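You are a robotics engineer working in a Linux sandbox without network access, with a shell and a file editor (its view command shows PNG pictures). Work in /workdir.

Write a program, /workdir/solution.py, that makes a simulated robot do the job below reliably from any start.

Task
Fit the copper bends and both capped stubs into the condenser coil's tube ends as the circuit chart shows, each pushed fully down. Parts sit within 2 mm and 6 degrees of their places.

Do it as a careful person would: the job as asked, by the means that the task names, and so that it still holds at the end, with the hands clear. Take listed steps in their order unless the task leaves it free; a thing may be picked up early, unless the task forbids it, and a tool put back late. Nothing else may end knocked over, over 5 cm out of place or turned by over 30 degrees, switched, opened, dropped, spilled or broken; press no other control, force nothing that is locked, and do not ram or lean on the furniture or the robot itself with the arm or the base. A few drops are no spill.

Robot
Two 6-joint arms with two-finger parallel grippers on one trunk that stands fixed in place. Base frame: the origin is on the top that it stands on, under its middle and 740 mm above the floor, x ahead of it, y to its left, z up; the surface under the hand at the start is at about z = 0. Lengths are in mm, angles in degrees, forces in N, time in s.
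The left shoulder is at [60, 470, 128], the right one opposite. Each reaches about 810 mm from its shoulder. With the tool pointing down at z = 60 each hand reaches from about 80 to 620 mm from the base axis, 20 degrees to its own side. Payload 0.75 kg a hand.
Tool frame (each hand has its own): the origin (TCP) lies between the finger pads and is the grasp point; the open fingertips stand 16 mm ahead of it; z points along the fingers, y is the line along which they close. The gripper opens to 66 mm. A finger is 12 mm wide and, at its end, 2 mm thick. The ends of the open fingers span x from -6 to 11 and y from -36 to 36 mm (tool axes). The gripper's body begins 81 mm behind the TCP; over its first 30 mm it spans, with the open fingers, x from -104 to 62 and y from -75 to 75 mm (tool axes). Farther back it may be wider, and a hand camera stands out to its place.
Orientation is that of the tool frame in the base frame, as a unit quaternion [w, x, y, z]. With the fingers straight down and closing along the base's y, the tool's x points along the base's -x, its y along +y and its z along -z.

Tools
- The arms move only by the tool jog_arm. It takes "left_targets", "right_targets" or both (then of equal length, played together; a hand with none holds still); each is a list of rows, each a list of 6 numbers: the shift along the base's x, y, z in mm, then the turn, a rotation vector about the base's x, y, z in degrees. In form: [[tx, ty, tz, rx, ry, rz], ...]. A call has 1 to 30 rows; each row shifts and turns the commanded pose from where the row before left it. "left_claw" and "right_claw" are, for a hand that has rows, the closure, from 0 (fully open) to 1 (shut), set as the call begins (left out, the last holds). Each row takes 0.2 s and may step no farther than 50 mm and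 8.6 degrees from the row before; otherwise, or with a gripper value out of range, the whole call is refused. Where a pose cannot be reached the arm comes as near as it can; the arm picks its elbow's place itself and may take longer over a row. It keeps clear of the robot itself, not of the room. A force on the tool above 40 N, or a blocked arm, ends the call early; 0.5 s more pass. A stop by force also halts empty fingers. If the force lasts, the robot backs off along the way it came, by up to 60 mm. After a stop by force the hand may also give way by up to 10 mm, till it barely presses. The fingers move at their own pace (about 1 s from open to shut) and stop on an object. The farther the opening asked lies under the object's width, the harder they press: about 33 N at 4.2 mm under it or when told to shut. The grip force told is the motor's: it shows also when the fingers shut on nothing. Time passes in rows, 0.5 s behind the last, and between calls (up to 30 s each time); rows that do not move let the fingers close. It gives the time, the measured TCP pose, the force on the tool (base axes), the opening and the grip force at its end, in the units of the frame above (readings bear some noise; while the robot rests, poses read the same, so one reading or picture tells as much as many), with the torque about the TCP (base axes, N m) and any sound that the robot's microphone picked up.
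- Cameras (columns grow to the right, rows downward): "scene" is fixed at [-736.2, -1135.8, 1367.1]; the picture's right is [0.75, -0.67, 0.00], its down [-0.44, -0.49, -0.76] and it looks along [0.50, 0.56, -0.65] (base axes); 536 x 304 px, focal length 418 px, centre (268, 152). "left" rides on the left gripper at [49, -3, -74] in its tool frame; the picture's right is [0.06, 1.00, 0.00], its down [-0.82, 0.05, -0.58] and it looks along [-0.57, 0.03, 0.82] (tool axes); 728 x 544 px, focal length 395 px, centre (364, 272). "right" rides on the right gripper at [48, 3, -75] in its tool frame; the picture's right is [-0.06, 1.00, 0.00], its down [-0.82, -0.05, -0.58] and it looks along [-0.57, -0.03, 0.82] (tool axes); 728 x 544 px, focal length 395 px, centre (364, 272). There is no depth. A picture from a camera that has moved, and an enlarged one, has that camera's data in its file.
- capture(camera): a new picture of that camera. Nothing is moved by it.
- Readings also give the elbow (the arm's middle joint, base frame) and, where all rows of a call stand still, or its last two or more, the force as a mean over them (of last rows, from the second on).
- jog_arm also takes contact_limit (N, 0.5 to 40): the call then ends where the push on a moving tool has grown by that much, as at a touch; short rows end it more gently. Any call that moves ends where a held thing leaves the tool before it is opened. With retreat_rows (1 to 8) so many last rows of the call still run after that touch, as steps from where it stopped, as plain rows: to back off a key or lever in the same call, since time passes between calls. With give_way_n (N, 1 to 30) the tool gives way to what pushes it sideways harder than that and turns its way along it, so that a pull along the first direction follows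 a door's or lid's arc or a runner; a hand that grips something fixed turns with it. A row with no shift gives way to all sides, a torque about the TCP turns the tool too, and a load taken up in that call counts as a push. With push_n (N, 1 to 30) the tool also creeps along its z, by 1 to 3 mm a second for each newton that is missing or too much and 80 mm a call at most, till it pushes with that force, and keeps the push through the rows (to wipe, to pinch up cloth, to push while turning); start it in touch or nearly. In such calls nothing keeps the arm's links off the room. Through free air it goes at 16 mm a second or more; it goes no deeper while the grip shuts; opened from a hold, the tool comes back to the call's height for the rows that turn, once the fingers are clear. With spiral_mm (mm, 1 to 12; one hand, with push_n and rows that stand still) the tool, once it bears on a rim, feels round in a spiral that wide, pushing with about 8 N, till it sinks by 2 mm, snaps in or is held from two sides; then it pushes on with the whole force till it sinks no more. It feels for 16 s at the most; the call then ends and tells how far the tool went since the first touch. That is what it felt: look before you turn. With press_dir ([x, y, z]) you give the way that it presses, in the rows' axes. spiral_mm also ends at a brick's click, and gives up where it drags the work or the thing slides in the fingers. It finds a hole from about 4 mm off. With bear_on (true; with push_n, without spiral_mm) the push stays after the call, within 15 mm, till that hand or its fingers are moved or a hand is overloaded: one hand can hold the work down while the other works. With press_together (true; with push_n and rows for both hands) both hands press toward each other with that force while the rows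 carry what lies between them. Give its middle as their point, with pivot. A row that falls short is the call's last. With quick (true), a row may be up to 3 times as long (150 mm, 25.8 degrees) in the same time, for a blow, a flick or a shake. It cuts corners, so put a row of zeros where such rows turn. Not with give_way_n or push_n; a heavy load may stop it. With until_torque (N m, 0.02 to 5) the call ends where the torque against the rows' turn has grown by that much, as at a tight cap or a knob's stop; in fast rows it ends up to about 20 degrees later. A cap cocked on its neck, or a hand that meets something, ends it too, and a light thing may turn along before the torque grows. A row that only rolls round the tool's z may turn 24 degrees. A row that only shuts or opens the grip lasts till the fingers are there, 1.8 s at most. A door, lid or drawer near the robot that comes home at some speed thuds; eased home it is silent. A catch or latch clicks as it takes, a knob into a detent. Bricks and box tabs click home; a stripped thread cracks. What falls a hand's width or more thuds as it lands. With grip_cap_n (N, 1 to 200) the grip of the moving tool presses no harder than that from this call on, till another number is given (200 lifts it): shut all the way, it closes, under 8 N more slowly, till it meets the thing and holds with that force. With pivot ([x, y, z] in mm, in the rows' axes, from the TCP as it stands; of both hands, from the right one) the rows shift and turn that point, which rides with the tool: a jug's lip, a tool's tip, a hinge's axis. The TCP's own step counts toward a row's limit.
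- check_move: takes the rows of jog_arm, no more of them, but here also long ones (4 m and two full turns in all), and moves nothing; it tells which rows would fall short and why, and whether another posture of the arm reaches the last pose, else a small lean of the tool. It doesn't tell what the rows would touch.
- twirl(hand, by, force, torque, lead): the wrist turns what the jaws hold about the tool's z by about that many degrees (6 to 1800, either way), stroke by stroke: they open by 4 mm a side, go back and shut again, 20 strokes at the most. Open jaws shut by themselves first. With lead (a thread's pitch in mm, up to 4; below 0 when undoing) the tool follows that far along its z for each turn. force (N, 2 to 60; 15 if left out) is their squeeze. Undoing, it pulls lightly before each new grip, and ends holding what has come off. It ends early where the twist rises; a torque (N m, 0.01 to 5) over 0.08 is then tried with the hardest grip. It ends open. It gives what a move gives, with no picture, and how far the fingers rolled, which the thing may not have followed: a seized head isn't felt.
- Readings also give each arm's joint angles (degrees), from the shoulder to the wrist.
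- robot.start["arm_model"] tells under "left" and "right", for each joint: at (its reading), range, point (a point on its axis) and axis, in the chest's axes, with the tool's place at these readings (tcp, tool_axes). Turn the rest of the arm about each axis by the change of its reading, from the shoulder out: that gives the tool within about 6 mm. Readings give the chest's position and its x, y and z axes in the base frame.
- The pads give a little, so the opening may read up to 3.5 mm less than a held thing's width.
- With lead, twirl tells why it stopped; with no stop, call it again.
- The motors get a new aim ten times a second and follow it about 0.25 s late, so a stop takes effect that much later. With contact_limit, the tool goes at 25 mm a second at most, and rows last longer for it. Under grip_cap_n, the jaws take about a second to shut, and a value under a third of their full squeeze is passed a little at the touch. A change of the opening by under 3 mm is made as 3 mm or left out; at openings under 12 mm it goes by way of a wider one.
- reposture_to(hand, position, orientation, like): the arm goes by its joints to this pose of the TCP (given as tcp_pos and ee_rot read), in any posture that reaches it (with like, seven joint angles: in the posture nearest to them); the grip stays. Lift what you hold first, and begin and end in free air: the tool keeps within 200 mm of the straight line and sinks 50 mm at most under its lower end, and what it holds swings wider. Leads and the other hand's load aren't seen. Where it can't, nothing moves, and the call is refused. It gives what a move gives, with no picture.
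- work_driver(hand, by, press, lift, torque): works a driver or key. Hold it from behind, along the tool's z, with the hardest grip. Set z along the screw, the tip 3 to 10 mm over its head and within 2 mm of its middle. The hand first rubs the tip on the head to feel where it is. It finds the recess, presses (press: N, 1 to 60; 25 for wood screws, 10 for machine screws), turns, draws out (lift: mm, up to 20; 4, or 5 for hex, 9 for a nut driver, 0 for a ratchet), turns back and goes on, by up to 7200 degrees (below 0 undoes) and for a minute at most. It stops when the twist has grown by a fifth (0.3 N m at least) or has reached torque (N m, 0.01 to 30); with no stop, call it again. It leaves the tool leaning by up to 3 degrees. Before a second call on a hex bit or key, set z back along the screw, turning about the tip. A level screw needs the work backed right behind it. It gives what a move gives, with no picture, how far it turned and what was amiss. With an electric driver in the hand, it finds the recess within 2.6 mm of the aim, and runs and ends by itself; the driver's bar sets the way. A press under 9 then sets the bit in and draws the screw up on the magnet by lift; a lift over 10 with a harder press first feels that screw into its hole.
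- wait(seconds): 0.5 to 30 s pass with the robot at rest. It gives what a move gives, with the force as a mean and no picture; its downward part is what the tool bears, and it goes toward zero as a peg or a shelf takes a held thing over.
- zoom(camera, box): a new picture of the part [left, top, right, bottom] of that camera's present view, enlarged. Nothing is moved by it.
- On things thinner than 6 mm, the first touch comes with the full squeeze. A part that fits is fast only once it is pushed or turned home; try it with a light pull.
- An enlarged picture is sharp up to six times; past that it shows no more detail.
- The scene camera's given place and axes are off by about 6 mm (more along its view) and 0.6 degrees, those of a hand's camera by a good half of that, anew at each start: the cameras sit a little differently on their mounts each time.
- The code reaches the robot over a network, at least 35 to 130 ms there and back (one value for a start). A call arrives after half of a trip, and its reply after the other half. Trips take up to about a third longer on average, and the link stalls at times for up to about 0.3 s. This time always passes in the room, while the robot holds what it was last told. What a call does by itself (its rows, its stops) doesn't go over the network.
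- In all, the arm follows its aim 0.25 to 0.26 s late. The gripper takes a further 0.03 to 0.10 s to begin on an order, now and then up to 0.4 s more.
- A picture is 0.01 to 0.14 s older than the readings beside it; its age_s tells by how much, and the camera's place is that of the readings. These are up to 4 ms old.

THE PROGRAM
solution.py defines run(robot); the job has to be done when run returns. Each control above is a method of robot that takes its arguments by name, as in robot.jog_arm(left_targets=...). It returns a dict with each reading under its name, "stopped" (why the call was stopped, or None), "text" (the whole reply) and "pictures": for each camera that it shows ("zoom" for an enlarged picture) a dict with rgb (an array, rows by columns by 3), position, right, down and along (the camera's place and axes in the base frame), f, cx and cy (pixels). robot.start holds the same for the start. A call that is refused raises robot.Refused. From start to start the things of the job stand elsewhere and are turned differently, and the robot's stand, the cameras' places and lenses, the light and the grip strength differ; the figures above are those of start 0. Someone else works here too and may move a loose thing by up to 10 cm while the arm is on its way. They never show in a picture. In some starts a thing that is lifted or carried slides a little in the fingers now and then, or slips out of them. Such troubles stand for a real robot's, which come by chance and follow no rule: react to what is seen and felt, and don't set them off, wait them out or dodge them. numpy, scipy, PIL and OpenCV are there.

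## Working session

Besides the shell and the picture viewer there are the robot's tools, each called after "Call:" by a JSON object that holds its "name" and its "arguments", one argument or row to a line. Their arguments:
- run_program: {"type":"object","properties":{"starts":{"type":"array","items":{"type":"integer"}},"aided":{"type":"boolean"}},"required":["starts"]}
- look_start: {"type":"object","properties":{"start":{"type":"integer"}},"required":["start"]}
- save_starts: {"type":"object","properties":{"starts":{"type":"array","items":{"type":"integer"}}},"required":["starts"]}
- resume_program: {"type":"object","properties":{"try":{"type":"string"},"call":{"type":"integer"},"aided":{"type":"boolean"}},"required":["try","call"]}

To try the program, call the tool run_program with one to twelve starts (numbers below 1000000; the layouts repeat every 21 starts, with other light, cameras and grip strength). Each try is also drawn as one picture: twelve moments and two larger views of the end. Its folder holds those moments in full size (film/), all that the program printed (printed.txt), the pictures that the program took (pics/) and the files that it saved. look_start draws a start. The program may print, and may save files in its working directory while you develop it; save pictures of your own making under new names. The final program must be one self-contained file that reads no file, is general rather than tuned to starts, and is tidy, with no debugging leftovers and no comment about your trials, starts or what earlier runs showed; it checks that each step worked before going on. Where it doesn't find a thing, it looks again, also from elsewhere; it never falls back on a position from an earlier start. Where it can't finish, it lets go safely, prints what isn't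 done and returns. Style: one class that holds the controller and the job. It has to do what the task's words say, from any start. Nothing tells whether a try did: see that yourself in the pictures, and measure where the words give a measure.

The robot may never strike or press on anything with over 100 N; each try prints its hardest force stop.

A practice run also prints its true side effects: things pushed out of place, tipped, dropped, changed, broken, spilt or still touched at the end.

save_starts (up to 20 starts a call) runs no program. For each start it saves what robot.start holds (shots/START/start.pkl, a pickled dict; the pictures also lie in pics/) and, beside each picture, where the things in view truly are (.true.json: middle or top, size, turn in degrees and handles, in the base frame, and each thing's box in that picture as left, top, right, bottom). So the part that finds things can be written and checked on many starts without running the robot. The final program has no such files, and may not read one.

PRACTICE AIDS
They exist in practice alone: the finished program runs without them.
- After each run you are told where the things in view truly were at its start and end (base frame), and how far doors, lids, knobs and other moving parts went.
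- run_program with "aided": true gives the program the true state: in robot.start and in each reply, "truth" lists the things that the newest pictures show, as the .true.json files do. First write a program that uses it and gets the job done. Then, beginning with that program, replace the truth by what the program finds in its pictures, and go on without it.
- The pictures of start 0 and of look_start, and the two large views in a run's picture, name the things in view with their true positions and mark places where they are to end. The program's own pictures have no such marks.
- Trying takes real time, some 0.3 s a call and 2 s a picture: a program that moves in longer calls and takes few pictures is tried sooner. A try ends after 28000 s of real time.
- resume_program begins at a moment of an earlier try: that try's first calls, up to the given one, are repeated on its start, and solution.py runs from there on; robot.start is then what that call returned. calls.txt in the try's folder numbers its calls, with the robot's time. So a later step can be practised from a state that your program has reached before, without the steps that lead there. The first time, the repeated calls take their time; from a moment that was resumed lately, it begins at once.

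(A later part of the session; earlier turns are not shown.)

```bash
cd /workdir; cat src/00_* src/10_* src/20_* src/25_*
```

```text
"""Fits the return bends, the crossover and the two stubs into a condenser coil."""
import heapq
import itertools
from functools import lru_cache
from types import SimpleNamespace as Record

import cv2
import numpy as np
from scipy.spatial.distance import cdist
from scipy.spatial.transform import Rotation

HANDS = ("left", "right")
SIDE = {"left": 1, "right": -1}
UP = np.array([0.0, 0.0, 1.0])

PITCH = 38.0
ROW = PITCH * np.sqrt(3) / 2
ENDS = np.array([[(row - 0.5) * ROW, PITCH * (4.75 - i - 0.5 * row), 0] for row in (0, 1) for i in range(10)])
END_RIM, END_BODY, END_FOOT, END_HEIGHT = 8.76, 7.38, 6.91, 17.8
COIL_TOP = 137.0
TUBE, CHAMFER, RING, RING_HEIGHT, SEAT = 6.35, 1.0, 7.6, 12.5, 12.0
STUB_HEIGHT, CAP, CAP_START = 64.0, 7.9, 32.0

FINGERTIP, FINGER_MIDDLE = 16.0, 2.8
COPPER, BLUE = 0.085, -0.17
EDGE_REDUNDANCY = 4.0

JOINT_PLAY = np.array([0.08, 0.5, 0.35, 0.2, 0.12, 0.2])
ARM_SPREAD = np.r_[2, 1.2, 1.2, 3.5, 2.5, 3, [0.7] * 3, [0.3] * 3, [0.4] * 6, 2]
COIL_SPREAD = np.array([40, 80, 4])

HOVER, TRAVEL_ROOM = 40.0, 22.0
COIL_VIEWS = [(-25, 150, 290, 0, 0), (-20, 90, 215, 0, 0), (0, 40, 200, 70, 0), (20, 80, 210, -170, -10),
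              (-40, 170, 230, -50, 10), (-40, 110, 300, 0, 8), (10, 170, 240, 40, 0), (-10, 20, 230, 0, 0)]
CHART = [(10, 1), (11, 12), (2, 3), (13, 4), (5, 15), (16, 17), (7, 8), (18, 9), (14, 6), (0,), (19,)]


# ---------------------------------------------------------------- poses and kinematics

def without(things, thing):
    return [other for other in things if other is not thing]


def unit(v):
    return v / (np.linalg.norm(v, axis=-1, keepdims=True) + 1e-12)


def rot(vector):
    """Rotation matrix of a rotation vector in degrees."""
    return Rotation.from_rotvec(np.radians(np.array(vector, float))).as_matrix()


def rotvec(R):
    return np.degrees(Rotation.from_matrix(R).as_rotvec())


def pose(p=(0, 0, 0), R=np.eye(3)):
    T = np.eye(4)
    T[:3, :3], T[:3, 3] = R, p
    return T


def turn(x=0, y=0, z=0):
    """A pose that rolls about x, then pitches about y, then yaws about z."""
    return pose(R=rot([0, 0, z]) @ rot([0, y, 0]) @ rot([x, 0, 0]))


def inv(T):
    return pose(-T[:3, :3].T @ T[:3, 3], T[:3, :3].T)


def apply(T, points):
    return np.asarray(points, float) @ T[:3, :3].T + T[:3, 3]


def nudge(T, twist, centre=None):
    """T shifted by twist[:3] and turned by twist[3:] about centre (its own origin by default)."""
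    centre = T[:3, 3] if centre is None else centre
    R = rot(twist[3:])
    return pose(centre + R @ (T[:3, 3] - centre) + twist[:3], R @ T[:3, :3])


def gap(A, B):
    """The twist that takes pose B to pose A."""
    return np.r_[A[:3, 3] - B[:3, 3], rotvec(A[:3, :3] @ B[:3, :3].T)]


def shifted(T, shift):
    return pose(T[:3, 3] + shift, T[:3, :3])


def angle_between(a, b):
    return np.degrees(np.arccos(np.clip(unit(a) @ unit(b), -1, 1)))


DOWN = turn(y=180)


def arm_of(model, chest):
    """Shoulder, link lengths and joint limits of an arm in the angles that forward() uses."""
    point = np.array(model["point"]) + chest
    upper, fore = point[3] - point[1], point[5] - point[3]
    crook = np.degrees(np.arctan2(upper[:2] @ unit(fore[:2]), upper[2])) - model["at"][1]
    limits = np.array([model["range"][i] for i in (0, 1, 3, 4, 5, 6)])
    limits += np.array([0, crook, -crook, 0, 0, 0])[:, None]
    return Record(shoulder=point[1], upper=np.linalg.norm(upper), fore=np.linalg.norm(fore),
                  hand=np.linalg.norm(model["tcp"] + chest - point[5]), limits=limits)


def forward(arm, q):
    """Tool pose, and a point and the axis of each joint, for heading, shoulder, elbow, roll, pitch, roll."""
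    a = np.radians(q)
    c, s = np.cos(a), np.sin(a)
    out, side = np.array([c[0], s[0], 0]), np.array([-s[0], c[0], 0])
    elbow = arm.shoulder + arm.upper * (s[1] * out + c[1] * UP)
    fore = np.sin(a[1] + a[2]) * out + np.cos(a[1] + a[2]) * UP
    below = np.cos(a[1] + a[2]) * out - np.sin(a[1] + a[2]) * UP
    wrist = elbow + arm.fore * fore
    hinge, below = c[3] * side - s[3] * below, c[3] * below + s[3] * side
    z, x = c[4] * fore + s[4] * below, c[4] * below - s[4] * fore
    R = np.array([c[5] * x + s[5] * hinge, c[5] * hinge - s[5] * x, z]).T
    points = np.array([arm.shoulder, arm.shoulder, elbow, wrist, wrist, wrist])
    return pose(wrist + arm.hand * z, R), points, np.array([UP, side, side, fore, hinge, z])


def inverse(arm, T):
    """Joint angles for a tool pose, elbow up. Out of reach, the elbow comes out straight."""
    y, z = T[:3, 1], T[:3, 2]
    d = T[:3, 3] - arm.hand * z - arm.shoulder
    heading, span = np.arctan2(d[1], d[0]), np.linalg.norm(d)
    lift = np.arccos(np.clip((arm.upper ** 2 + span ** 2 - arm.fore ** 2) / (2 * arm.upper * span), -1, 1))
    shoulder = np.arccos(d[2] / span) - lift
    out = np.array([np.cos(heading), np.sin(heading), 0])
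    side = np.array([-out[1], out[0], 0])
    fore = unit(d - arm.upper * (np.sin(shoulder) * out + np.cos(shoulder) * UP))
    below = (fore @ UP) * out - (fore @ out) * UP
    roll = np.arctan2(z @ side, z @ below)
    hinge = np.cos(roll) * side - np.sin(roll) * below
    return np.degrees([heading, shoulder, np.arctan2(fore @ out, fore[2]) - shoulder, roll,
                       np.arccos(np.clip(fore @ z, -1, 1)), np.arctan2(T[:3, 0] @ hinge, y @ hinge)])


# ---------------------------------------------------------------- pictures and outlines

def colours(rgb):
    """Per pixel: brightness, two colour differences, and how far the hue lies toward copper."""
    sharp = cv2.GaussianBlur(rgb.astype(np.float32), (0, 0), 0.6)
    soft = cv2.GaussianBlur(sharp, (0, 0), 0.5)
    warm = (soft[..., 0] - soft[..., 2]) / (soft.sum(2) + 40)
    grey = (soft.sum(2) > 250) & (abs(warm) < 0.07)
    if grey.sum() > 500:
        warm -= np.median(warm[grey])
    return np.dstack([sharp.mean(2), 1.2 * (sharp[..., 0] - sharp[..., 2]),
                      1.2 * (sharp[..., 0] - sharp[..., 1]), warm])


def project(view, points, camera=None):
    camera = view.camera if camera is None else camera
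    local = (points - camera[:3, 3]) @ camera[:3, :3]
    return local[..., :2] / np.maximum(local[..., 2:], 1) * view.f + view.centre


def depth(view, points):
    return (points - view.camera[:3, 3]) @ view.camera[:3, 2]


def in_picture(view, points, border=4):
    pixels, size = project(view, points), np.array(view.rgb.shape[1::-1])
    return (depth(view, points) > 20) & (pixels >= border).all(-1) & (pixels < size - border).all(-1)


def on_level(view, pixels, z, camera=None):
    """Where the rays through these pixels meet the height z."""
    camera = view.camera if camera is None else camera
    flat = (np.asarray(pixels, float) - view.centre) / view.f
    rays = np.concatenate([flat, np.ones_like(flat[..., :1])], -1) @ camera[:3, :3].T
    return camera[:3, 3] + rays * (z - camera[2, 3]) / np.minimum(rays[..., 2:], -1e-3)


def sample(image, pixels):
    """Nearest pixel values, the border repeated."""
    return image[np.clip(np.rint(pixels[..., 1]), 0, image.shape[0] - 1).astype(int),
                 np.clip(np.rint(pixels[..., 0]), 0, image.shape[1] - 1).astype(int)]


def copper_mask(view):
    mask = (view.colours[..., 3] > COPPER).astype(np.uint8)
    return cv2.morphologyEx(mask, cv2.MORPH_CLOSE, np.ones((3, 3), np.uint8))


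def blob_centres(mask, least=100):
    hulls = [cv2.convexHull(c) for c in cv2.findContours(mask, cv2.RETR_EXTERNAL, cv2.CHAIN_APPROX_NONE)[0]]
    moments = [m for m in map(cv2.moments, hulls) if m["m00"] > least]
    return np.array([[m["m10"] / m["m00"], m["m01"] / m["m00"]] for m in moments]).reshape(-1, 2)


def find_edges(view, pixels, normals, reach, blue):
    """Offset along each normal to the nearest outline of copper (or of blue plastic); nan where none is."""
    steps = np.arange(-np.ceil(reach) - 5, np.ceil(reach) + 5.01, 0.5)
    at = (pixels[:, None] + steps[:, None] * normals[:, None]).astype(np.float32)
    profile = cv2.remap(view.colours, at[..., 0], at[..., 1], cv2.INTER_LINEAR, borderMode=cv2.BORDER_REPLICATE)
    hue = np.where(blue[:, None], COPPER + BLUE - profile[..., 3], profile[..., 3])
    k = np.arange(10, len(steps) - 10)
    inside = np.maximum.reduce([hue[:, k - j] for j in (2, 4, 6, 8)])
    outside = np.maximum.reduce([hue[:, k + j] for j in (4, 6, 8)])
    slope = np.pad(np.linalg.norm(profile[:, 2:, :3] - profile[:, :-2, :3], axis=2), ((0, 0), (1, 1)))
    edge = ((inside > COPPER) & (outside < COPPER - 0.02) & (inside - outside > 0.05)
            & (slope[:, k] >= slope[:, k - 1]) & (slope[:, k] > slope[:, k + 1]) & (slope[:, k] > 3))
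    score = (edge * np.minimum(slope[:, k], 25) * np.exp(-0.5 * (steps[k] / reach) ** 2)
             * (1 - np.clip(hue[:, k + 3] * 5, 0, 0.8)))
    row, best = np.arange(len(pixels)), k[score.argmax(1)]
    before, peak, after = slope[row, best - 1], slope[row, best], slope[row, best + 1]
    offset = steps[best] + 0.25 * (before - after) / np.minimum(before - 2 * peak + after, -1e-6)
    return np.where(score.max(1) > 0, offset, np.nan)


def hidden(eye, points, balls):
    """Which points lie in line with one of the balls (rows of x, y, z, radius)."""
    if len(balls) == 0 or len(points) == 0:
        return np.zeros(len(points), bool)
    to_ball = balls[:, :3] - eye
    return ((to_ball ** 2).sum(1) - (unit(points - eye) @ to_ball.T) ** 2 < (balls[:, 3] + 0.7) ** 2).any(1)


def behind_fingers(view, points):
    """Which points the fingers hide from the hand's own camera."""
    local = apply(view.eye @ inv(view.camera), points)
    ahead = unit(local - view.eye[:3, 3])[:, None] * np.arange(30, 130, 2.0)[:, None] + view.eye[:3, 3]
    back, out = FINGERTIP - ahead[..., 2], abs(ahead[..., 1]) - view.width / 2
    inside = ((back > -1) & (out > 0.11 * back - 0.5) & (out < 3.5 + 0.47 * back)
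              & (abs(ahead[..., 0] - FINGER_MIDDLE) < 5.8 + 0.38 * back))
    return (inside & (ahead[..., 2] < local[:, 2:] + 1)).any(1)


def circle(count):
    a = np.arange(count) * 2 * np.pi / count
    return np.c_[np.cos(a), np.sin(a), 0 * a]


def coil_outline(eye, ends):
    """Points, normals, tangents and weights of the outline of these tube ends, in the coil's frame."""
    centres, ring = ENDS[ends][:, None], circle(28)
    facing = unit((eye - centres)[..., :2])

    def misses(points, below, radius):
        ray = points - eye
        cut = eye + ray * (-below - eye[2]) / ray[..., 2:]
        return np.linalg.norm((cut - centres)[..., :2], axis=-1) > radius + 0.25

    pieces = []
    rim = centres + END_RIM * ring
    seen = np.all([misses(rim, below, END_BODY) for below in (3, 6, 10, 14, END_HEIGHT)], 0)
    pieces.append((rim, ring, np.cross(ring, UP), 1.0, seen))
    foot = centres + END_FOOT * ring - END_HEIGHT * UP
    seen = misses(foot, 0, END_RIM) & misses(foot, 8, END_BODY) & ((facing * ring[:, :2]).sum(-1) > 0.5)
    pieces.append((foot, ring, np.cross(ring, UP), 0.3, seen))
    across = np.concatenate([-facing[..., 1:], facing[..., :1], 0 * facing[..., :1]], -1) * [[1], [-1]]
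    for below in (5, 7, 9, 11):
        flank = centres + END_BODY * across - below * UP
        pieces.append((flank, across, UP, 1.0, misses(flank, 0, END_RIM)))
    columns = [[np.broadcast_to(v, p.shape)[seen] for v in (p, n, t)] + [np.full(seen.sum(), w)]
               for p, n, t, w, seen in pieces]
    points, normals, tangents, weights = (np.concatenate(c) for c in zip(*columns))
    return points, normals, tangents, weights, np.zeros(len(points), bool)


def camera_shift(view, brightness):
    """How far a hand camera sits from its given place, told by the open fingers. The view is in the tool frame."""
    edges = [([-1.9, 33, 16], [7.6, 33, 16], [0, -1, 1]), ([-1.9, 33, 16], [-11.4, 35.8, -9], [-1, -1, 0]),
             ([7.6, 36.3, 16], [10.7, 42.3, 1], [1, 0, 0.4])]
    points, outward = [], []
    for first, last, normal in np.r_[edges, np.array(edges) * [1, -1, 1]]:
        along = unit(project(view, last) - project(view, first))
        across = np.array([-along[1], along[0]])
        points += list(np.linspace(first, last, 14)[2:-2])
        outward += [across * np.sign(across @ (project(view, first + normal) - project(view, first)))] * 10
    shift = np.zeros(3)
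    for step, count, apart in ((1, 13, 3), (0.2, 6, 0.8)):
        steps = np.arange(-count, count + 1) * step
        shifts = shift + np.stack(np.meshgrid(steps, steps, steps), -1).reshape(-1, 3)
        pixels = project(view, np.array(points) - shifts[:, None])
        inner, outer = (cv2.remap(brightness, (pixels + side * np.array(outward)).astype(np.float32), None,
                                  cv2.INTER_LINEAR) for side in (-apart, apart))
        shift = shifts[(np.clip(outer - inner, -20, 120 / apart) * (inner < 120)).mean(1).argmax()]
    return shift


def fit(views, outline, T, spread, centre, reaches, covers=()):
    """Moves pose T so that the outline lies on the edges in the views.

    spread: how far T may be off (mm, degrees about centre), or the inverse of its covariance.
    reaches: search distances of the passes, in mm. covers: balls that may hide the outline."""
    prior = np.diag(1 / np.array(spread, float) ** 2) if np.ndim(spread) == 1 else spread
    start, total = T, np.zeros(6)
    for reach in reaches:
        found, wanted = [], 0
        for view in views:
            eye = view.camera[:3, 3]
            points, normals, tangents, weights, blue = outline(apply(inv(T), eye))
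            world = apply(T, points)
            keep = in_picture(view, world) & (depth(view, world) < 520)
            keep &= ~behind_fingers(view, world) & ~hidden(eye, world, covers)
            if not keep.any():
                continue
            world, pixels = world[keep], project(view, world[keep])
            along = unit(project(view, world + 0.1 * tangents[keep] @ T[:3, :3].T) - pixels)
            outward = np.c_[-along[:, 1], along[:, 0]]
            side = project(view, world + 0.1 * normals[keep] @ T[:3, :3].T) - pixels
            outward *= np.sign((side * outward).sum(1))[:, None]
            window = max(2.5, reach * view.f / np.median(depth(view, world)))
            offset = find_edges(view, pixels, outward, window, blue[keep])
            good = ~np.isnan(offset)
            wanted += keep.sum()
            found.append((view, points[keep][good], (pixels + offset[:, None] * outward)[good],
                          outward[good], weights[keep][good], window))
        if sum(len(f[1]) for f in found) < 12:
            return None
        for step in range(5):
            information, pull, close = np.zeros((6, 6)), np.zeros(6), 0
            for view, points, edges, outward, weights, window in found:
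                world, R = apply(T, points), view.camera[:3, :3]
                local = (world - view.camera[:3, 3]) @ R
                slide = np.c_[outward, -(outward * local[:, :2]).sum(1) / local[:, 2]] * view.f / local[:, 2:] @ R.T
                jacobian = np.c_[slide, np.radians(np.cross(world - centre - total[:3], slide))]
                error = ((edges - project(view, world)) * outward).sum(1)
                grain = max(0.5, 0.12 * view.f / np.median(local[:, 2])) if len(local) else 1
                scale = max(grain, 0.5 * window * 0.7 ** step)
                weight = weights / (1 + (error / scale) ** 2) / scale ** 2
                information += jacobian.T @ (jacobian * weight[:, None]) / EDGE_REDUNDANCY
                pull += jacobian.T @ (weight * error) / EDGE_REDUNDANCY
                close += (abs(error) < 2.4 * grain).sum()
            total += np.linalg.solve(information + prior, pull - prior @ total)
            T = nudge(start, total, centre)
    return Record(pose=T, information=information, count=close, share=close / wanted, moved=total, found=found)


# ---------------------------------------------------------------- the parts

def u_tube(name, span, height):
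    """A U-shaped tube. Its frame: the origin between the tips, x along the span, z toward the apex."""
    radius = span / 2
    leg = height - TUBE - radius
    a = np.linspace(0, np.pi, int(np.pi * radius / 1.5))
    z = np.arange(CHAMFER, leg - 0.5, 1.5)
    rising = np.c_[0 * z + radius, 0 * z, z]
    line = np.r_[rising, np.c_[radius * np.cos(a), 0 * a, leg + radius * np.sin(a)], rising[::-1] * [-1, 1, 1]]
    return Record(name=name, span=span, height=height, line=line, radii=np.full(len(line), TUBE),
                  colour=np.full(len(line), "copper"), yaws=(0, 180))


def stub(colour):
    """A straight tube with a plastic cap. Its frame: the origin at the tip, z toward the cap."""
    z = np.arange(CHAMFER, STUB_HEIGHT - CHAMFER, 1.0)
    return Record(name=colour + " stub", span=0, height=STUB_HEIGHT, line=np.c_[0 * z, 0 * z, z],
                  radii=np.where(z < CAP_START, TUBE, CAP), colour=np.where(z < CAP_START, "copper", colour),
                  yaws=range(0, 360, 30))


def part_outline(eye, part, sunk=0):
    """Points, normals, tangents and weights of a part's outline in its own frame, and which of them are blue."""
    line, axes, count = part.line, unit(np.gradient(part.line, axis=0)), len(part.line)
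    to_eye = eye - line
    end_on = abs((unit(to_eye) * axes).sum(1))
    to_eye -= (to_eye * axes).sum(1, keepdims=True) * axes
    lean = np.minimum(part.radii[:, None] / np.linalg.norm(to_eye, axis=1, keepdims=True), 1)
    across = np.cross(axes, unit(to_eye)) * np.sqrt(1 - lean ** 2)
    normals = np.r_[unit(to_eye) * lean + across, unit(to_eye) * lean - across]
    index, tangents, ring = np.tile(np.arange(count), 2), np.r_[axes, axes], circle(24)
    turning = [k for k in range(1, count - 1) if end_on[k] > max(0.99, end_on[k - 1], end_on[k + 1])]
    for k in [0, count - 1] + list(np.flatnonzero(np.diff(part.radii)) + 1) + turning:
        around = ring @ [np.cross([0, 1, 0], axes[k]), [0, 1, 0], axes[k]]
        normals, tangents = np.r_[normals, around], np.r_[tangents, np.cross(around, axes[k])]
        index = np.r_[index, [k] * len(ring)]
    points, blue = line[index] + part.radii[index, None] * normals, part.colour[index] == "blue"
    rings = np.unique([[side * part.span / 2, 0, RING_HEIGHT] for side in (1, -1)], axis=0)
    discs = np.r_[line, rings], np.r_[axes, [UP] * len(rings)], np.r_[part.radii, [RING] * len(rings)]

    def crossed(points, up_to):
        rays, (centres, facing, radii) = points - eye, discs
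        slope = rays @ facing.T
        reach = ((centres - eye) * facing).sum(1) / np.where(abs(slope) < 0.01, 0.01, slope)
        off_centre = np.linalg.norm(eye + rays[:, None] * reach[..., None] - centres, axis=2)
        return ((off_centre < radii - 0.15) & (reach < up_to)).any(1)

    keep = ~crossed(points, np.inf) & (points[:, 2] > sunk)
    radial = np.tile(ring, (len(rings), 1))
    seam = np.repeat(rings, len(ring), 0) + TUBE * radial + 0.7 * UP
    shown = ~crossed(seam, 1) & ((unit(eye - seam) * radial).sum(1) > 0.05) & (unit(eye - seam)[:, 2] > -0.2)
    return (np.r_[points[keep], seam[shown]], np.r_[normals[keep], 0 * seam[shown] - UP],
            np.r_[tangents[keep], np.cross(radial, UP)[shown]], np.r_[np.ones(keep.sum()), np.full(shown.sum(), 0.5)],
            np.r_[blue[keep], np.zeros(shown.sum(), bool)])


def lying(yaw):
    return turn(x=90, z=yaw)


def resting_poses(part):
    """The ways a part can rest on a level top, with its middle over the origin."""
    if part.span:
        turns = [turn(z=yaw) for yaw in range(0, 180, 10)] + [turn(y=15, z=yaw) for yaw in range(0, 360, 15)]
    else:
        turns = [turn()]
    poses = [T @ pose(-part.height / 2 * UP) for T in turns + [lying(yaw) for yaw in range(0, 360, 12)]]
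    return [shifted(T, (part.radii - apply(T, part.line)[:, 2]).max() * UP - TUBE * UP * (T[2, 2] > 0.5)) for T in poses]


def middle_of(part, T):
    return apply(T, part.height / 2 * UP)


def match_shape(view, evidence, part, spot, poses):
    """Scores each resting pose near the spot. Gives (score, pose) pairs, the best first.

    evidence: a picture for each colour, 1 where that shows, -1 where it doesn't, and 0 where it can't be told."""
    eye, scale, size, shades = view.camera[:3, 3], 1.25, int(part.span * 0.4) + 32, [part.colour[-1], "copper"]
    z = unit(spot + 20 * UP - eye)
    x = unit(np.cross(view.camera[:3, 1], z))
    facing = Record(camera=pose(eye, np.array([x, np.cross(z, x), z]).T), centre=np.array([size, size]),
                    f=np.linalg.norm(spot + 20 * UP - eye) / scale)
    grid = np.stack(np.meshgrid(*[np.arange(-size - 20, size + 21.0)] * 2, facing.f), -1)[:, :, 0]
    pixels = project(view, apply(facing.camera, grid)).astype(np.float32)
    crops = [cv2.remap(evidence[shade], pixels, None, cv2.INTER_LINEAR) for shade in shades]

    def stroke(points, width):
        line = np.rint(16 * (project(facing, points) - project(facing, centre) + size)).astype(np.int32)
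        return cv2.polylines(np.zeros((2 * size + 1,) * 2, np.float32), [line], False, 1, int(width / scale), shift=4)

    results = []
    for T in poses:
        T = shifted(T, spot)
        centre, main = middle_of(part, T), apply(T, part.line[part.colour == shades[0]][3:-3])
        body = stroke(main, 1.8 * part.radii[-1])
        near = cv2.dilate(body, np.ones((3, 3), np.uint8))
        halo = stroke(main, 3.6 * part.radii[-1]) - near
        rest = 0 * body if part.span else stroke(apply(T, part.line[16:-36]), 1.5 * TUBE) * (1 - near)
        area = body.sum() + rest.sum()
        scores = cv2.matchTemplate(crops[0], 0.6 * body / area - 0.4 * halo / halo.sum(), cv2.TM_CCORR)
        if not part.span:
            scores += cv2.matchTemplate(crops[1], 0.6 * rest / area, cv2.TM_CCORR) - 0.08 * (T[2, 2] < 0.5)
        _, score, _, at = cv2.minMaxLoc(scores)
        results.append((score, shifted(T, on_level(facing, np.array(at) - 20 + size, centre[2]) - centre)))
    return sorted(results, key=lambda result: -result[0])
```

```bash
cd /workdir; cat src/30_* src/40_* src/45_*
```

```text
# ---------------------------------------------------------------- keeping clear

def box_points(low, high, step):
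    """Points all over the faces of a box."""
    axes = [np.linspace(a, b, int(np.ceil((b - a) / step)) + 1) for a, b in zip(low, high)]
    grid = np.stack(np.meshgrid(*axes), -1).reshape(-1, 3)
    return grid[((grid == low) | (grid == high)).any(1)]


def with_radius(points, radius):
    return np.c_[points, np.broadcast_to(radius, len(points))]


@lru_cache(None)
def gripper_balls(width):
    """The gripper at this opening as balls (x, y, z, radius) in the tool frame, the more padded the farther back."""
    finger = []
    for back in (0, 3, 7, 12, 18, 25, 33, 42, 52, 62, 76):
        flare = 0.38 * back if back < 70 else 14
        finger += [[x, width / 2 + y, FINGERTIP - back] for y in (0.11 * back, min(2.5 + 0.47 * back, 28))
                   for x in np.linspace(-2 - flare, 7.6 + flare, 3 + int(flare / 5))]
    rail = box_points((-18, -77, -104), (20, 77, -73), 16)
    housing = [[x, y, z, 10] for y in (-12, 12)
               for x, z in ((-101, -103), (-107, -120), (-82, -113), (-62, -124), (-100, -142), (-45, -138))]
    balls = np.r_[with_radius(np.r_[finger, np.array(finger) * [1, -1, 1], rail], 0), housing,
                  [[51, 0, -87, 14], [32, 0, -92, 8], [0, 0, -130, 38], [0, 0, -165, 40], [0, 0, -200, 36]]]
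    balls[:, 3] += 0.03 * np.hypot(balls[:, 0] - FINGER_MIDDLE, balls[:, 2] - FINGERTIP)
    return balls


def moved(T, balls):
    return np.c_[apply(T, balls[:, :3]), balls[:, 3]]


def part_balls(part, T):
    return moved(T, with_radius(part.line, part.radii)[::2])


def box_distance(points, T, half):
    outside = abs((points - T[:3, 3]) @ T[:3, :3]) - half
    return np.linalg.norm(np.maximum(outside, 0), axis=1) + np.minimum(outside.max(1), 0)


def rod_distance(points, first, last, radius):
    along = np.subtract(last, first)
    share = np.clip((points - first) @ along / (along @ along), 0, 1)
    return np.linalg.norm(points - first - share[:, None] * along, axis=1) - radius


def fixtures(coil):
    """The boxes, rods and balls that stand fast: the coil with its clamps, trays and charts, and the robot's trunk."""
    foot = coil @ pose(-COIL_TOP * UP)
    boxes = [(pose([0, 0, 76]), (36, 218, 43.5)), (pose([0, 0, 68.5]), (25.3, 190, 68.5)),
             (pose([-140, 0, 3]), (12, 40, 4))]
    rods, cups = [((0, 0, 0), (0, 0, 1), 56), ((0, 0, 0), (0, 0, 70), 38), ((0, 0, 70), (-165, 0, 520), 25),
                  ((-165, 0, 520), (-60, 0, 640), 60)], [[-115.5, -225, 11], [-115.5, -291, 11]]
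    for side in (1, -1):
        boxes += [(pose([0, side * 235, 18]), (44, 28, 18)), (pose([0, side * 235, 40]), (18, 22, 8)),
                  (pose([-140, side * 170, 5]), (44, 135, 5)),
                  (pose([200, side * 457, 133]) @ turn(z=side * 107), (210, 97, 133))]
        cups += [[x, side * y, 11] for x in (-115.5, -164) for y in (51, 89, 135, 173)] + [[-164, side * 260, 11]]
    boxes = [(foot @ T, np.array(half)) for T, half in boxes]
    for side in (1, -1):
        boxes += [(pose([60, side * 470, 4]) @ turn(z=yaw), np.array([100, 42, 6])) for yaw in (0, 45, 90, 135)]
        boxes += [(pose([-85, side * 470, 28]), np.array([75, 55, 30]))]
        rods += [((60, side * 470, 0), (60, side * 470, 50), 74), ((60, side * 470, 50), (60, side * 470, 130), 55)]
    return Record(boxes=boxes, rods=rods, balls=with_radius(apply(foot, cups), 10.5))


def distance_to(room, points, balls=(), floor=True):
    """Distance from each point to the table, the fixtures and these further balls."""
    middle = (points.max(0) + points.min(0))[None] / 2
    reach = np.linalg.norm(points - middle, axis=1).max() + 75
    distances = [points[:, 2]] * floor + [rod_distance(points, *rod) for rod in room.rods]
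    distances += [box_distance(points, *box) for box in room.boxes if box_distance(middle, *box)[0] < reach]
    balls = np.r_[room.balls, np.reshape(balls, (-1, 4))]
    balls = balls[np.linalg.norm(balls[:, :3] - middle, axis=1) < reach]
    if len(balls):
        distances.append((cdist(points, balls[:, :3]) - balls[:, 3]).min(1))
    return np.min(distances, 0)


# ---------------------------------------------------------------- ways to hold the parts

def grasps_for(part):
    """Tool poses in the part's frame, the best first. With a straight one, the part can be pushed home."""
    grasps = []

    def add(place, bite, width, opening, cost, straight=False):
        for flip in (0, 180):
            tool = place @ turn(z=flip) @ DOWN @ pose([-FINGER_MIDDLE, 0, bite - FINGERTIP])
            fingers = apply(tool, gripper_balls(opening)[gripper_balls(opening)[:, 2] > -40, :3])
            swept = np.concatenate([fingers - back * tool[:3, 2] for back in (0, 4, 8, 14)])
            blind = straight * np.clip((tool[2, 0] + 0.2) * 4, 0, 1.5)
            tight = max(0, 3 - (cdist(swept, part.line) - part.radii).min())
            if tight > 2.5:
                return
            clears_table = (moved(tool, gripper_balls(opening)) @ [0, 0, 1, -1]).min() > 0
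            grasps.append(Record(tool=tool, width=width, opening=opening, cost=cost + blind + tight, straight=straight,
                                 raises=clears_table and abs(tool[2, 1]) < 0.1 and -0.72 < tool[2, 2] < -0.5
                                 and cost == (2.5 if part.span == PITCH else 4)))

    if not part.span:
        for yaw in range(0, 180, 30):
            for pitch in (0, 12, -12, 25, -25):
                add(pose((part.height - 9) * UP) @ turn(y=pitch, z=yaw), 13, 2 * CAP, 30, abs(pitch) // 20, True)
            for pitch in (53, -53, 90, -90):
                add(pose((part.height - 18) * UP) @ turn(y=pitch, z=yaw), 5, 2 * CAP, 28, 4, abs(pitch) < 60)
        return sorted(grasps, key=lambda grasp: grasp.cost)
    radius = part.span / 2

    def on_arc(angle):
        return pose((part.height - TUBE - radius) * UP) @ turn(y=angle) @ pose(radius * UP)

    for angle, roll in itertools.product((0, 14, -14, 27, -27), (0, 10, -10, 22, -22)):
        add(on_arc(angle) @ turn(x=roll), 11, 2 * TUBE, 26, abs(angle) // 20 * 0.6 + abs(roll) / 7, abs(roll) < 15)
    for lean in [0] + [side * lean for side in (1, -1) for lean in (12, 20, 28, 36, 45, 53, 70, 90, 110, 128)]:
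        across, bite = turn(x=lean) @ turn(z=90), 7 if abs(lean) < 40 else 4
        if part.span < 45:
            add(pose((8 + bite) * UP) @ across, bite, part.span + 2 * TUBE, 63, 2.5)
            add(pose((8 + bite) * UP) @ across, bite, part.span + 2 * TUBE, 57, 4)
        for side in (1, -1):
            add(pose([side * radius, 0, 13]) @ across, bite, 2 * TUBE, 22, 4)
    spots = [on_arc(angle) for angle in range(-80, 81, 20)]
    spots += [pose([side * radius, 0, 11]) @ turn(y=side * 90) for side in (1, -1)]
    rolls = [0] + [side * roll for side in (1, -1) for roll in (30, 55, 76, 90, 104)]
    for spot, roll, pitch in itertools.product(spots, rolls, (0, 14, -14, 24, -24, 34, -34, 45, -45)):
        add(spot @ turn(x=roll) @ turn(y=pitch), 4.5, 2 * TUBE, 23, 4 + abs(pitch) / 30 + 0.7 * (roll % 90 > 0))
    return sorted(grasps, key=lambda grasp: grasp.cost)


BEND, CROSSOVER = u_tube("short bend", PITCH, 43.0), u_tube("crossover", 2 * ROW, 66.0)
RED_STUB, BLUE_STUB = stub("red"), stub("blue")
PARTS = (RED_STUB, BLUE_STUB, CROSSOVER, BEND)
for kind in PARTS:
    kind.resting, kind.grasps = resting_poses(kind), grasps_for(kind)


class CoilFitter:
    """Drives both arms and does the job."""

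    def __init__(self, robot):
        self.robot = robot
        self.state = dict(robot.start)
        chest = np.array(self.state["chest position"])
        self.arm = {h: arm_of(self.state["arm_model"][h], chest) for h in HANDS}
        self.mount = {h: inv(self.reading(h)) @ self.camera_of(self.state["pictures"][h]) for h in HANDS}
        self.lens = {h: Record(f=p["f"], centre=np.array([p["cx"], p["cy"]]) - 0.5, size=p["rgb"].shape[1::-1])
                     for h, p in self.state["pictures"].items()}
        self.mount_shift = {h: np.zeros(3) for h in HANDS}
        self.play = {h: np.zeros(6) for h in HANDS}
        self.flaws = {h: np.zeros(len(ARM_SPREAD)) for h in HANDS}
        self.coil = self.coil_guess = pose([280, 0, COIL_TOP])
        self.sightings, self.slots, self.loose = [], [], []
        self.room, self.out, self.dice = fixtures(self.coil), None, np.random.default_rng(0)
        self.doubt = np.diag(np.r_[ARM_SPREAD, ARM_SPREAD, COIL_SPREAD] ** 2)

    # ------------------------------------------------------------ readings and calibration

    def call(self, name, **arguments):
        reply = getattr(self.robot, name)(**arguments)
        self.state.update({key: value for key, value in reply.items() if key != "pictures"})
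        return reply

    @staticmethod
    def camera_of(picture):
        u, _, v = np.linalg.svd(np.array([picture["right"], picture["down"], picture["along"]]).T)
        return pose(picture["position"], u @ v)

    def reading(self, hand):
        """The tool pose as the motors tell it."""
        w, x, y, z = self.state[hand + "_ee_rot"]
        return pose(self.state[hand + "_tcp_pos"], Rotation.from_quat([x, y, z, w]).as_matrix())

    def joints(self, hand):
        return inverse(self.arm[hand], self.reading(hand))

    def true_pose(self, hand, q, flaws=None):
        """Where the tool really is at these joint readings."""
        flaws = self.flaws[hand] if flaws is None else flaws
        return shifted(forward(self.arm[hand], q + flaws[:6] + flaws[12:18] * q / 100)[0], flaws[18] * UP)

    def tool(self, hand):
        return self.true_pose(hand, self.joints(hand))

    def joints_for(self, hand, T):
        """The joint readings at which the tool really is at T."""
        flaws = self.flaws[hand]
        return (inverse(self.arm[hand], shifted(T, -flaws[18] * UP)) - flaws[:6]) / (1 + flaws[12:18] / 100)

    def eye(self, hand):
        """The hand camera's real pose in the tool frame."""
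        return nudge(shifted(self.mount[hand], self.mount_shift[hand]), self.flaws[hand][6:12])

    def camera_model(self, hand, q):
        """The camera's pose at these joint readings, how it changes with each calibration value, and its scatter."""
        flaws = self.flaws[hand]
        tool, points, axes = forward(self.arm[hand], q + flaws[:6] + flaws[12:18] * q / 100)
        camera, R = tool @ self.eye(hand), tool[:3, :3]
        by_joint = np.vstack([np.radians(np.cross(axes, camera[:3, 3] - points)).T, axes.T])
        jacobian, at = np.zeros((6, len(self.doubt))), HANDS.index(hand) * len(flaws)
        jacobian[:, at:at + len(flaws)] = np.c_[by_joint, np.kron(np.eye(2), R), by_joint * q / 100, np.eye(6)[2]]
        jacobian[:2, -3:-1] = -np.eye(2)
        jacobian[:, -1] = -np.r_[np.radians(np.cross(UP, camera[:3, 3] - self.coil[:3, 3])), UP]
        scatter = by_joint @ by_joint.T * 0.06 ** 2 + np.diag([0.25] * 3 + [0.08] * 3) ** 2
        return shifted(camera, flaws[18] * UP), jacobian, scatter

    def calibrate(self):
        """Fits both arms' flaws and the coil's place to all sightings of the coil."""
        prior = np.diag(1 / np.r_[ARM_SPREAD, ARM_SPREAD, COIL_SPREAD] ** 2)
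        for _ in range(3):
            values = np.r_[self.flaws["left"], self.flaws["right"], gap(self.coil, self.coil_guess)[[0, 1, 5]]]
            normal, pull = prior.copy(), -prior @ values
            for seen in self.sightings:
                camera, jacobian, scatter = self.camera_model(seen.hand, seen.q)
                error, weight = gap(self.coil @ seen.camera, camera), np.linalg.inv(seen.noise + scatter)
                if len(self.sightings) > 8 and seen is not self.sightings[-1]:
                    weight /= 1 + error @ weight @ error / 30
                normal += jacobian.T @ weight @ jacobian
                pull += jacobian.T @ weight @ error
            self.doubt = np.linalg.inv(normal)
            values += self.doubt @ pull
            self.flaws = dict(zip(HANDS, values[:-3].reshape(2, -1)))
            self.coil = nudge(self.coil_guess, np.r_[values[-3:-1], 0, 0, 0, values[-1]])
        self.room = fixtures(self.coil)

    # ------------------------------------------------------------ moving

    def jog(self, hand, path, rest=0, **options):
        """Takes the joints along a path of readings, making up for the play that friction gives them."""
        arm, before = self.arm[hand], self.joints(hand)
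        aim, last, play, rows = before, before, self.play[hand], []
        for q in path:
            wanted = np.where(abs(q - last) > 0.04, np.sign(q - last) * JOINT_PLAY, play)
            following = aim + (q - last) + (wanted - play)
            rows.append(gap(forward(arm, following)[0], forward(arm, aim)[0]))
            aim, last, play = following, q, wanted
        rows += [np.zeros(6)] * rest
        stopped = None
        for at in range(0, len(rows), 30):
            stopped = self.call("jog_arm", **{hand + "_targets": np.round(rows[at:at + 30], 4).tolist()},
                                **options)["stopped"]
            if stopped:
                break
        left = self.play[hand] + aim - self.joints(hand)
        self.play[hand] = np.zeros(6) if stopped else np.clip(left, -JOINT_PLAY, JOINT_PLAY)
        return stopped

    def straight(self, hand, T, step=20):
        """Joint readings along the straight way from the tool's pose to T."""
        start = self.tool(hand)
        twist = gap(T, start)
        count = int(np.ceil(max(np.linalg.norm(twist[:3]) / step, np.linalg.norm(twist[3:]) / 6, 1e-3)))
        return [self.joints_for(hand, nudge(start, twist * k / count)) for k in range(1, count + 1)]

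    def swing(self, hand, first, last, step=32):
        """Joint readings along the even way from one posture to another."""
        arm, count = self.arm[hand], 8
        ways = [forward(arm, first + (last - first) * k / count)[0] for k in range(count + 1)]
        steps = np.array([gap(b, a) for a, b in zip(ways, ways[1:])]) * count
        count = int(np.ceil(max(np.linalg.norm(steps[:, :3], axis=1).max() / step,
                                np.linalg.norm(steps[:, 3:], axis=1).max() / step * 4.6, 1e-3)))
        return [first + (last - first) * k / count for k in range(1, count + 1)]

    def posture(self, hand, T):
        """The joint readings for T if the arm can take them with ease, else None."""
        q, limits = self.joints_for(hand, T), self.arm[hand].limits
        easy = q[2] > 22 and q[4] > 20 and abs(q[3]) < 110
        return q if easy and (q > limits[:, 0] + 6).all() and (q < limits[:, 1] - 6).all() else None

    def things(self, skip=None):
        """The loose and the fitted parts as balls."""
        poses = [(item.part, item.pose) for item in self.loose if item is not skip]
        poses += [(slot.part, self.place_of(slot)) for slot in self.slots if slot.filled and slot is not skip]
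        return np.concatenate([np.zeros((0, 4))] + [part_balls(*each) for each in poses])

    def arm_balls(self, hand, q, width):
        tool, (_, _, elbow, wrist, _, _), _ = forward(self.arm[hand], q + self.flaws[hand][:6])
        balls = moved(self.true_pose(hand, q), gripper_balls(width))
        return np.r_[balls, with_radius(np.linspace(elbow, wrist, 8), 36)], elbow

    def clearance(self, hand, q, width, things, held=None):
        """The least distance between the arm at these joint readings, with what it holds, and anything else."""
        balls, elbow = self.arm_balls(hand, q, width)
        own = rod_distance(balls[:-8, :3], self.arm[hand].shoulder, elbow, 34) - balls[:-8, 3]
        if held is not None:
            balls = np.r_[balls, part_balls(held.part, self.true_pose(hand, q) @ held.pose)]
        height = balls[:, 2] - balls[:, 3]
        height += 4 * ((balls[:, 3] < 0.5) & (height > -0.5))
        return min(own.min(), height.min(), (distance_to(self.room, balls[:, :3], things, False) - balls[:, 3]).min())

    def route(self, hand, goal, held):
        """Postures through which the arm can swing to the goal and stay clear of everything."""
        start, width, other = self.joints(hand), int(self.state[hand + "_width"]), without(HANDS, hand)[0]
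        things = np.r_[self.things(held), self.arm_balls(other, self.joints(other), 66)[0][::3] + [0, 0, 0, 15]]
        ends = [(self.true_pose(hand, q), self.clearance(hand, q, width, things, held)) for q in (start, goal)]

        def clear(q):
            at = self.true_pose(hand, q)[:3, 3]
            need = min([TRAVEL_ROOM] + [room - 2 + 0.1 * np.linalg.norm(at - T[:3, 3]) for T, room in ends])
            return self.clearance(hand, q, width, things, held) >= need

        nodes = [start, goal]
        for (T, _), q in zip(ends, (start, goal)):
            inward = unit((self.arm[hand].shoulder - T[:3, 3]) * [1, 1, 0])
            nodes += [self.posture(hand, shifted(T, rise * UP + pull * inward))
                      for rise, pull in ((50, 0), (110, 0), (190, 0), (110, 70), (220, 110), (150, -80))]
            nodes += [self.posture(hand, T @ pose(-90 * UP))]
            nodes += [np.r_[heading * SIDE[hand], -5, 85, 0, 100, q[5]] for heading in (-15, -50)]
        nodes = [q for q in nodes if q is not None]
        queue, done = [(0.0, [0])], set()
        while queue:
            length, way = heapq.heappop(queue)
            here = way[-1]
            if here in done or (here and not all(map(clear, self.swing(hand, nodes[way[-2]], nodes[here], 14)))):
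                continue
            if here == 1:
                return [nodes[k] for k in way[1:]]
            done.add(here)
            for k in set(range(len(nodes))) - done:
                heapq.heappush(queue, (length + 8 + np.linalg.norm((nodes[k] - nodes[here]) * [2, 2, 2, 1, 1, 0.5]),
                                       way + [k]))
        return None

    def travel(self, hand, T, held=None):
        """Takes the tool to T by a free way, the other arm parked first. Tells whether it got there."""
        other, goal = without(HANDS, hand)[0], self.joints_for(hand, T)
        if self.out == other:
            self.park(other)
        self.out = hand
        way = self.route(hand, goal, held)
        if way is None:
            return False
        path, last = [], self.joints(hand)
        for q in way:
            path += self.swing(hand, last, q) + [q]
            last = q
        if self.jog(hand, path, rest=1):
            return False
        miss = gap(self.tool(hand), T)
        return np.linalg.norm(miss[:3]) < 30 and np.linalg.norm(miss[3:]) < 10

    @staticmethod
    def parked(hand):
        return pose([250, SIDE[hand] * 420, 300]) @ DOWN

    def park(self, hand):
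        self.out = None
        parked = self.travel(hand, self.parked(hand))
        self.out = None
        return parked

    def settle(self, hand, T, point, within, tries=4):
        """Corrects the tool's pose till this point of the tool is so near its place sideways, and nearly so in height."""
        for _ in range(tries):
            miss = apply(self.tool(hand), point) - apply(T, point)
            if np.linalg.norm(miss * [1, 1, 0.4]) < within:
                return True
            self.jog(hand, [self.joints_for(hand, T)], rest=1)
        return np.linalg.norm((apply(self.tool(hand), point) - apply(T, point)) * [1, 1, 0.4]) < 2 * within

    def grip(self, hand, width, **options):
        """Opens or shuts the fingers to this width."""
        self.call("jog_arm", **{hand + "_targets": [[0.0] * 6], hand + "_claw": float(np.clip(1 - width / 66, 0, 1))},
                  **options)

    # ------------------------------------------------------------ looking

    def look(self, hand, box=None):
        """A picture from a hand's camera, placed by the calibration."""
        if box is None:
            picture = self.call("capture", camera=hand)["pictures"][hand]
        else:
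            picture = self.call("zoom", camera=hand, box=box)["pictures"]["zoom"]
        q = inverse(self.arm[hand], self.camera_of(picture) @ inv(self.mount[hand]))
        view = Record(hand=hand, q=q, rgb=picture["rgb"], colours=colours(picture["rgb"]), f=picture["f"],
                      centre=np.array([picture["cx"], picture["cy"]]) - 0.5, camera=self.camera_model(hand, q)[0],
                      eye=self.eye(hand), width=self.state[hand + "_width"])
        dark = (view.colours[..., 0] < 48) & (view.colours[..., 3] < COPPER)
        view.free = cv2.dilate(cv2.erode(dark.astype(np.uint8), np.ones((9, 9))), np.ones((13, 13))) == 0
        return view

    def look_at(self, hand, points, border=20):
        """An enlarged picture that shows these points with so many mm around them."""
        view = Record(camera=self.tool(hand) @ self.eye(hand), f=self.lens[hand].f, centre=self.lens[hand].centre)
        pixels, size = project(view, points), np.array(self.lens[hand].size)
        half = np.ptp(pixels, axis=0) / 2 + border * view.f / max(depth(view, points).min(), 40)
        half = size / 2 * np.clip((2 * half / size).max(), 0.25, 0.9)
        middle = np.clip((pixels.max(0) + pixels.min(0)) / 2, half, size - half)
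        return self.look(hand, [int(value) for value in np.r_[middle - half, middle + half]])

    def sight_fingers(self, hand, views):
        """Places the hand's camera by the open fingers, which stay dark in all of these views."""
        view = Record(camera=self.mount[hand], f=views[0].f, centre=views[0].centre)
        self.mount_shift[hand] = camera_shift(view, np.max([v.colours[..., 0] for v in views], 0))
        free = np.any([v.free for v in views], 0)
        self.lens[hand].open = cv2.erode(free.astype(np.uint8), np.ones((45, 45))) > 0

    def match_grid(self, view, span):
        """Lays the grid of tube ends over the copper blobs of a view. Gives the coil's pose as seen, or None."""
        blobs, middles = blob_centres(copper_mask(view)), apply(self.coil, ENDS - 7 * UP)
        best, eye = (3, None), view.camera[:3, 3]
        if len(blobs) < 4:
            return None
        for rise in (-15, 0, 15):
            spots = on_level(view, blobs, middles[0, 2] + rise)[:, :2]
            for yaw in range(-9, 10, 3):
                T = nudge(self.coil, np.array([0, 0, rise, 0, 0, yaw]))
                grid = apply(T, ENDS - 7 * UP)
                for shift in (spots[:, None] - grid[:, :2]).reshape(-1, 2):
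                    if (abs(shift) < span).all():
                        moved = grid + np.r_[shift, 0]
                        near = np.linalg.norm(moved[:, None, :2] - spots, axis=2).min(1)
                        shown = in_picture(view, moved, 20) & sample(view.free, project(view, moved))
                        score = np.exp(-0.5 * (near / 5) ** 2).sum() - (shown & (near > 14)).sum()
                        if score > best[0]:
                            best = (score, shifted(T, np.r_[shift, 0]))
        start, total = best[1], np.zeros(6)
        if start is None:
            return None
        prior = np.diag(1 / np.array([15, 15, 15, 4, 4, 4]) ** 2)
        for scale in (4, 4, 4, 2, 2, 2):
            middles = apply(nudge(start, total, eye), ENDS - 7 * UP)
            pixels, size = project(view, middles), depth(view, middles)[:, None] / view.f
            errors = (blobs[np.linalg.norm(pixels[:, None] - blobs, axis=2).argmin(1)] - pixels) * size
            near = np.linalg.norm(errors, axis=1)
            weight = np.repeat((near < 12) * in_picture(view, middles, 15) / (1 + (near / scale) ** 2) / 2, 2)
            jacobian = np.array([((project(view, apply(nudge(start, total + d, eye), ENDS - 7 * UP)) - pixels)
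                                  * size).ravel() / 0.01 for d in np.eye(6) * 0.01]).T
            total += np.linalg.solve(jacobian.T @ (jacobian * weight[:, None]) + prior,
                                     jacobian.T @ (weight * errors.ravel()) - prior @ total)
        return nudge(start, total, eye)

    def sight_coil(self, view, span=None, covers=(), ends=np.arange(20)):
        """Finds the coil in a view, places the view's camera by it and adds that to the calibration."""
        _, jacobian, scatter = self.camera_model(view.hand, view.q)
        doubt = jacobian @ self.doubt @ jacobian.T + scatter
        start = self.coil if span is None else self.match_grid(view, span)
        if start is None:
            return False
        spread = np.linalg.inv(4 * doubt) if span is None else [10, 10, 10, 3, 3, 3]
        result = fit([view], lambda eye: coil_outline(eye, ends), start, spread, view.camera[:3, 3],
                     (3, 2, 1, 0.8), covers)
        if result is None or result.count < 40 or result.share < 0.45:
            return False
        camera = inv(result.pose) @ view.camera
        noise = np.linalg.inv(result.information + np.diag(1 / np.array([30, 30, 30, 10, 10, 10]) ** 2))
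        error = gap(self.coil @ camera, view.camera)
        view.fit, view.chi = result, error @ np.linalg.solve(doubt + noise, error)
        if view.chi > 60:
            return False
        self.sightings.append(Record(hand=view.hand, q=view.q, camera=camera, noise=noise))
        self.calibrate()
        model = self.camera_model(view.hand, view.q)[0]
        view.camera = nudge(model, scatter @ np.linalg.solve(scatter + noise, gap(self.coil @ camera, model)))
        return True


    def get_bearings(self):
        """Finds the coil with each hand's camera from several sides, which also calibrates the arms."""
        for hand in HANDS:
            self.jog(hand, self.swing(hand, self.joints(hand), self.joints_for(hand, self.parked(hand))))
        for hand in HANDS:
            side, views, sighted = SIDE[hand], [self.look(hand)], 0
            for x, y, z, yaw, pitch in COIL_VIEWS:
                T = pose(self.coil[:3, 3] * [1, 1, 0] + [x, side * y, z]) @ turn(y=pitch, z=side * yaw) @ DOWN
                if sighted == 5 or (z < 280 and not sighted) or not self.travel(hand, T):
                    continue
                views.append(self.look(hand))
                self.sight_fingers(hand, views)
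                views[-1].camera = self.camera_model(hand, views[-1].q)[0]
                span = 18 if sighted else 45 if self.sightings else np.array([70, 130])
                sighted += self.sight_coil(views[-1], span)
            if sighted < 3:
                return False
        return True
```

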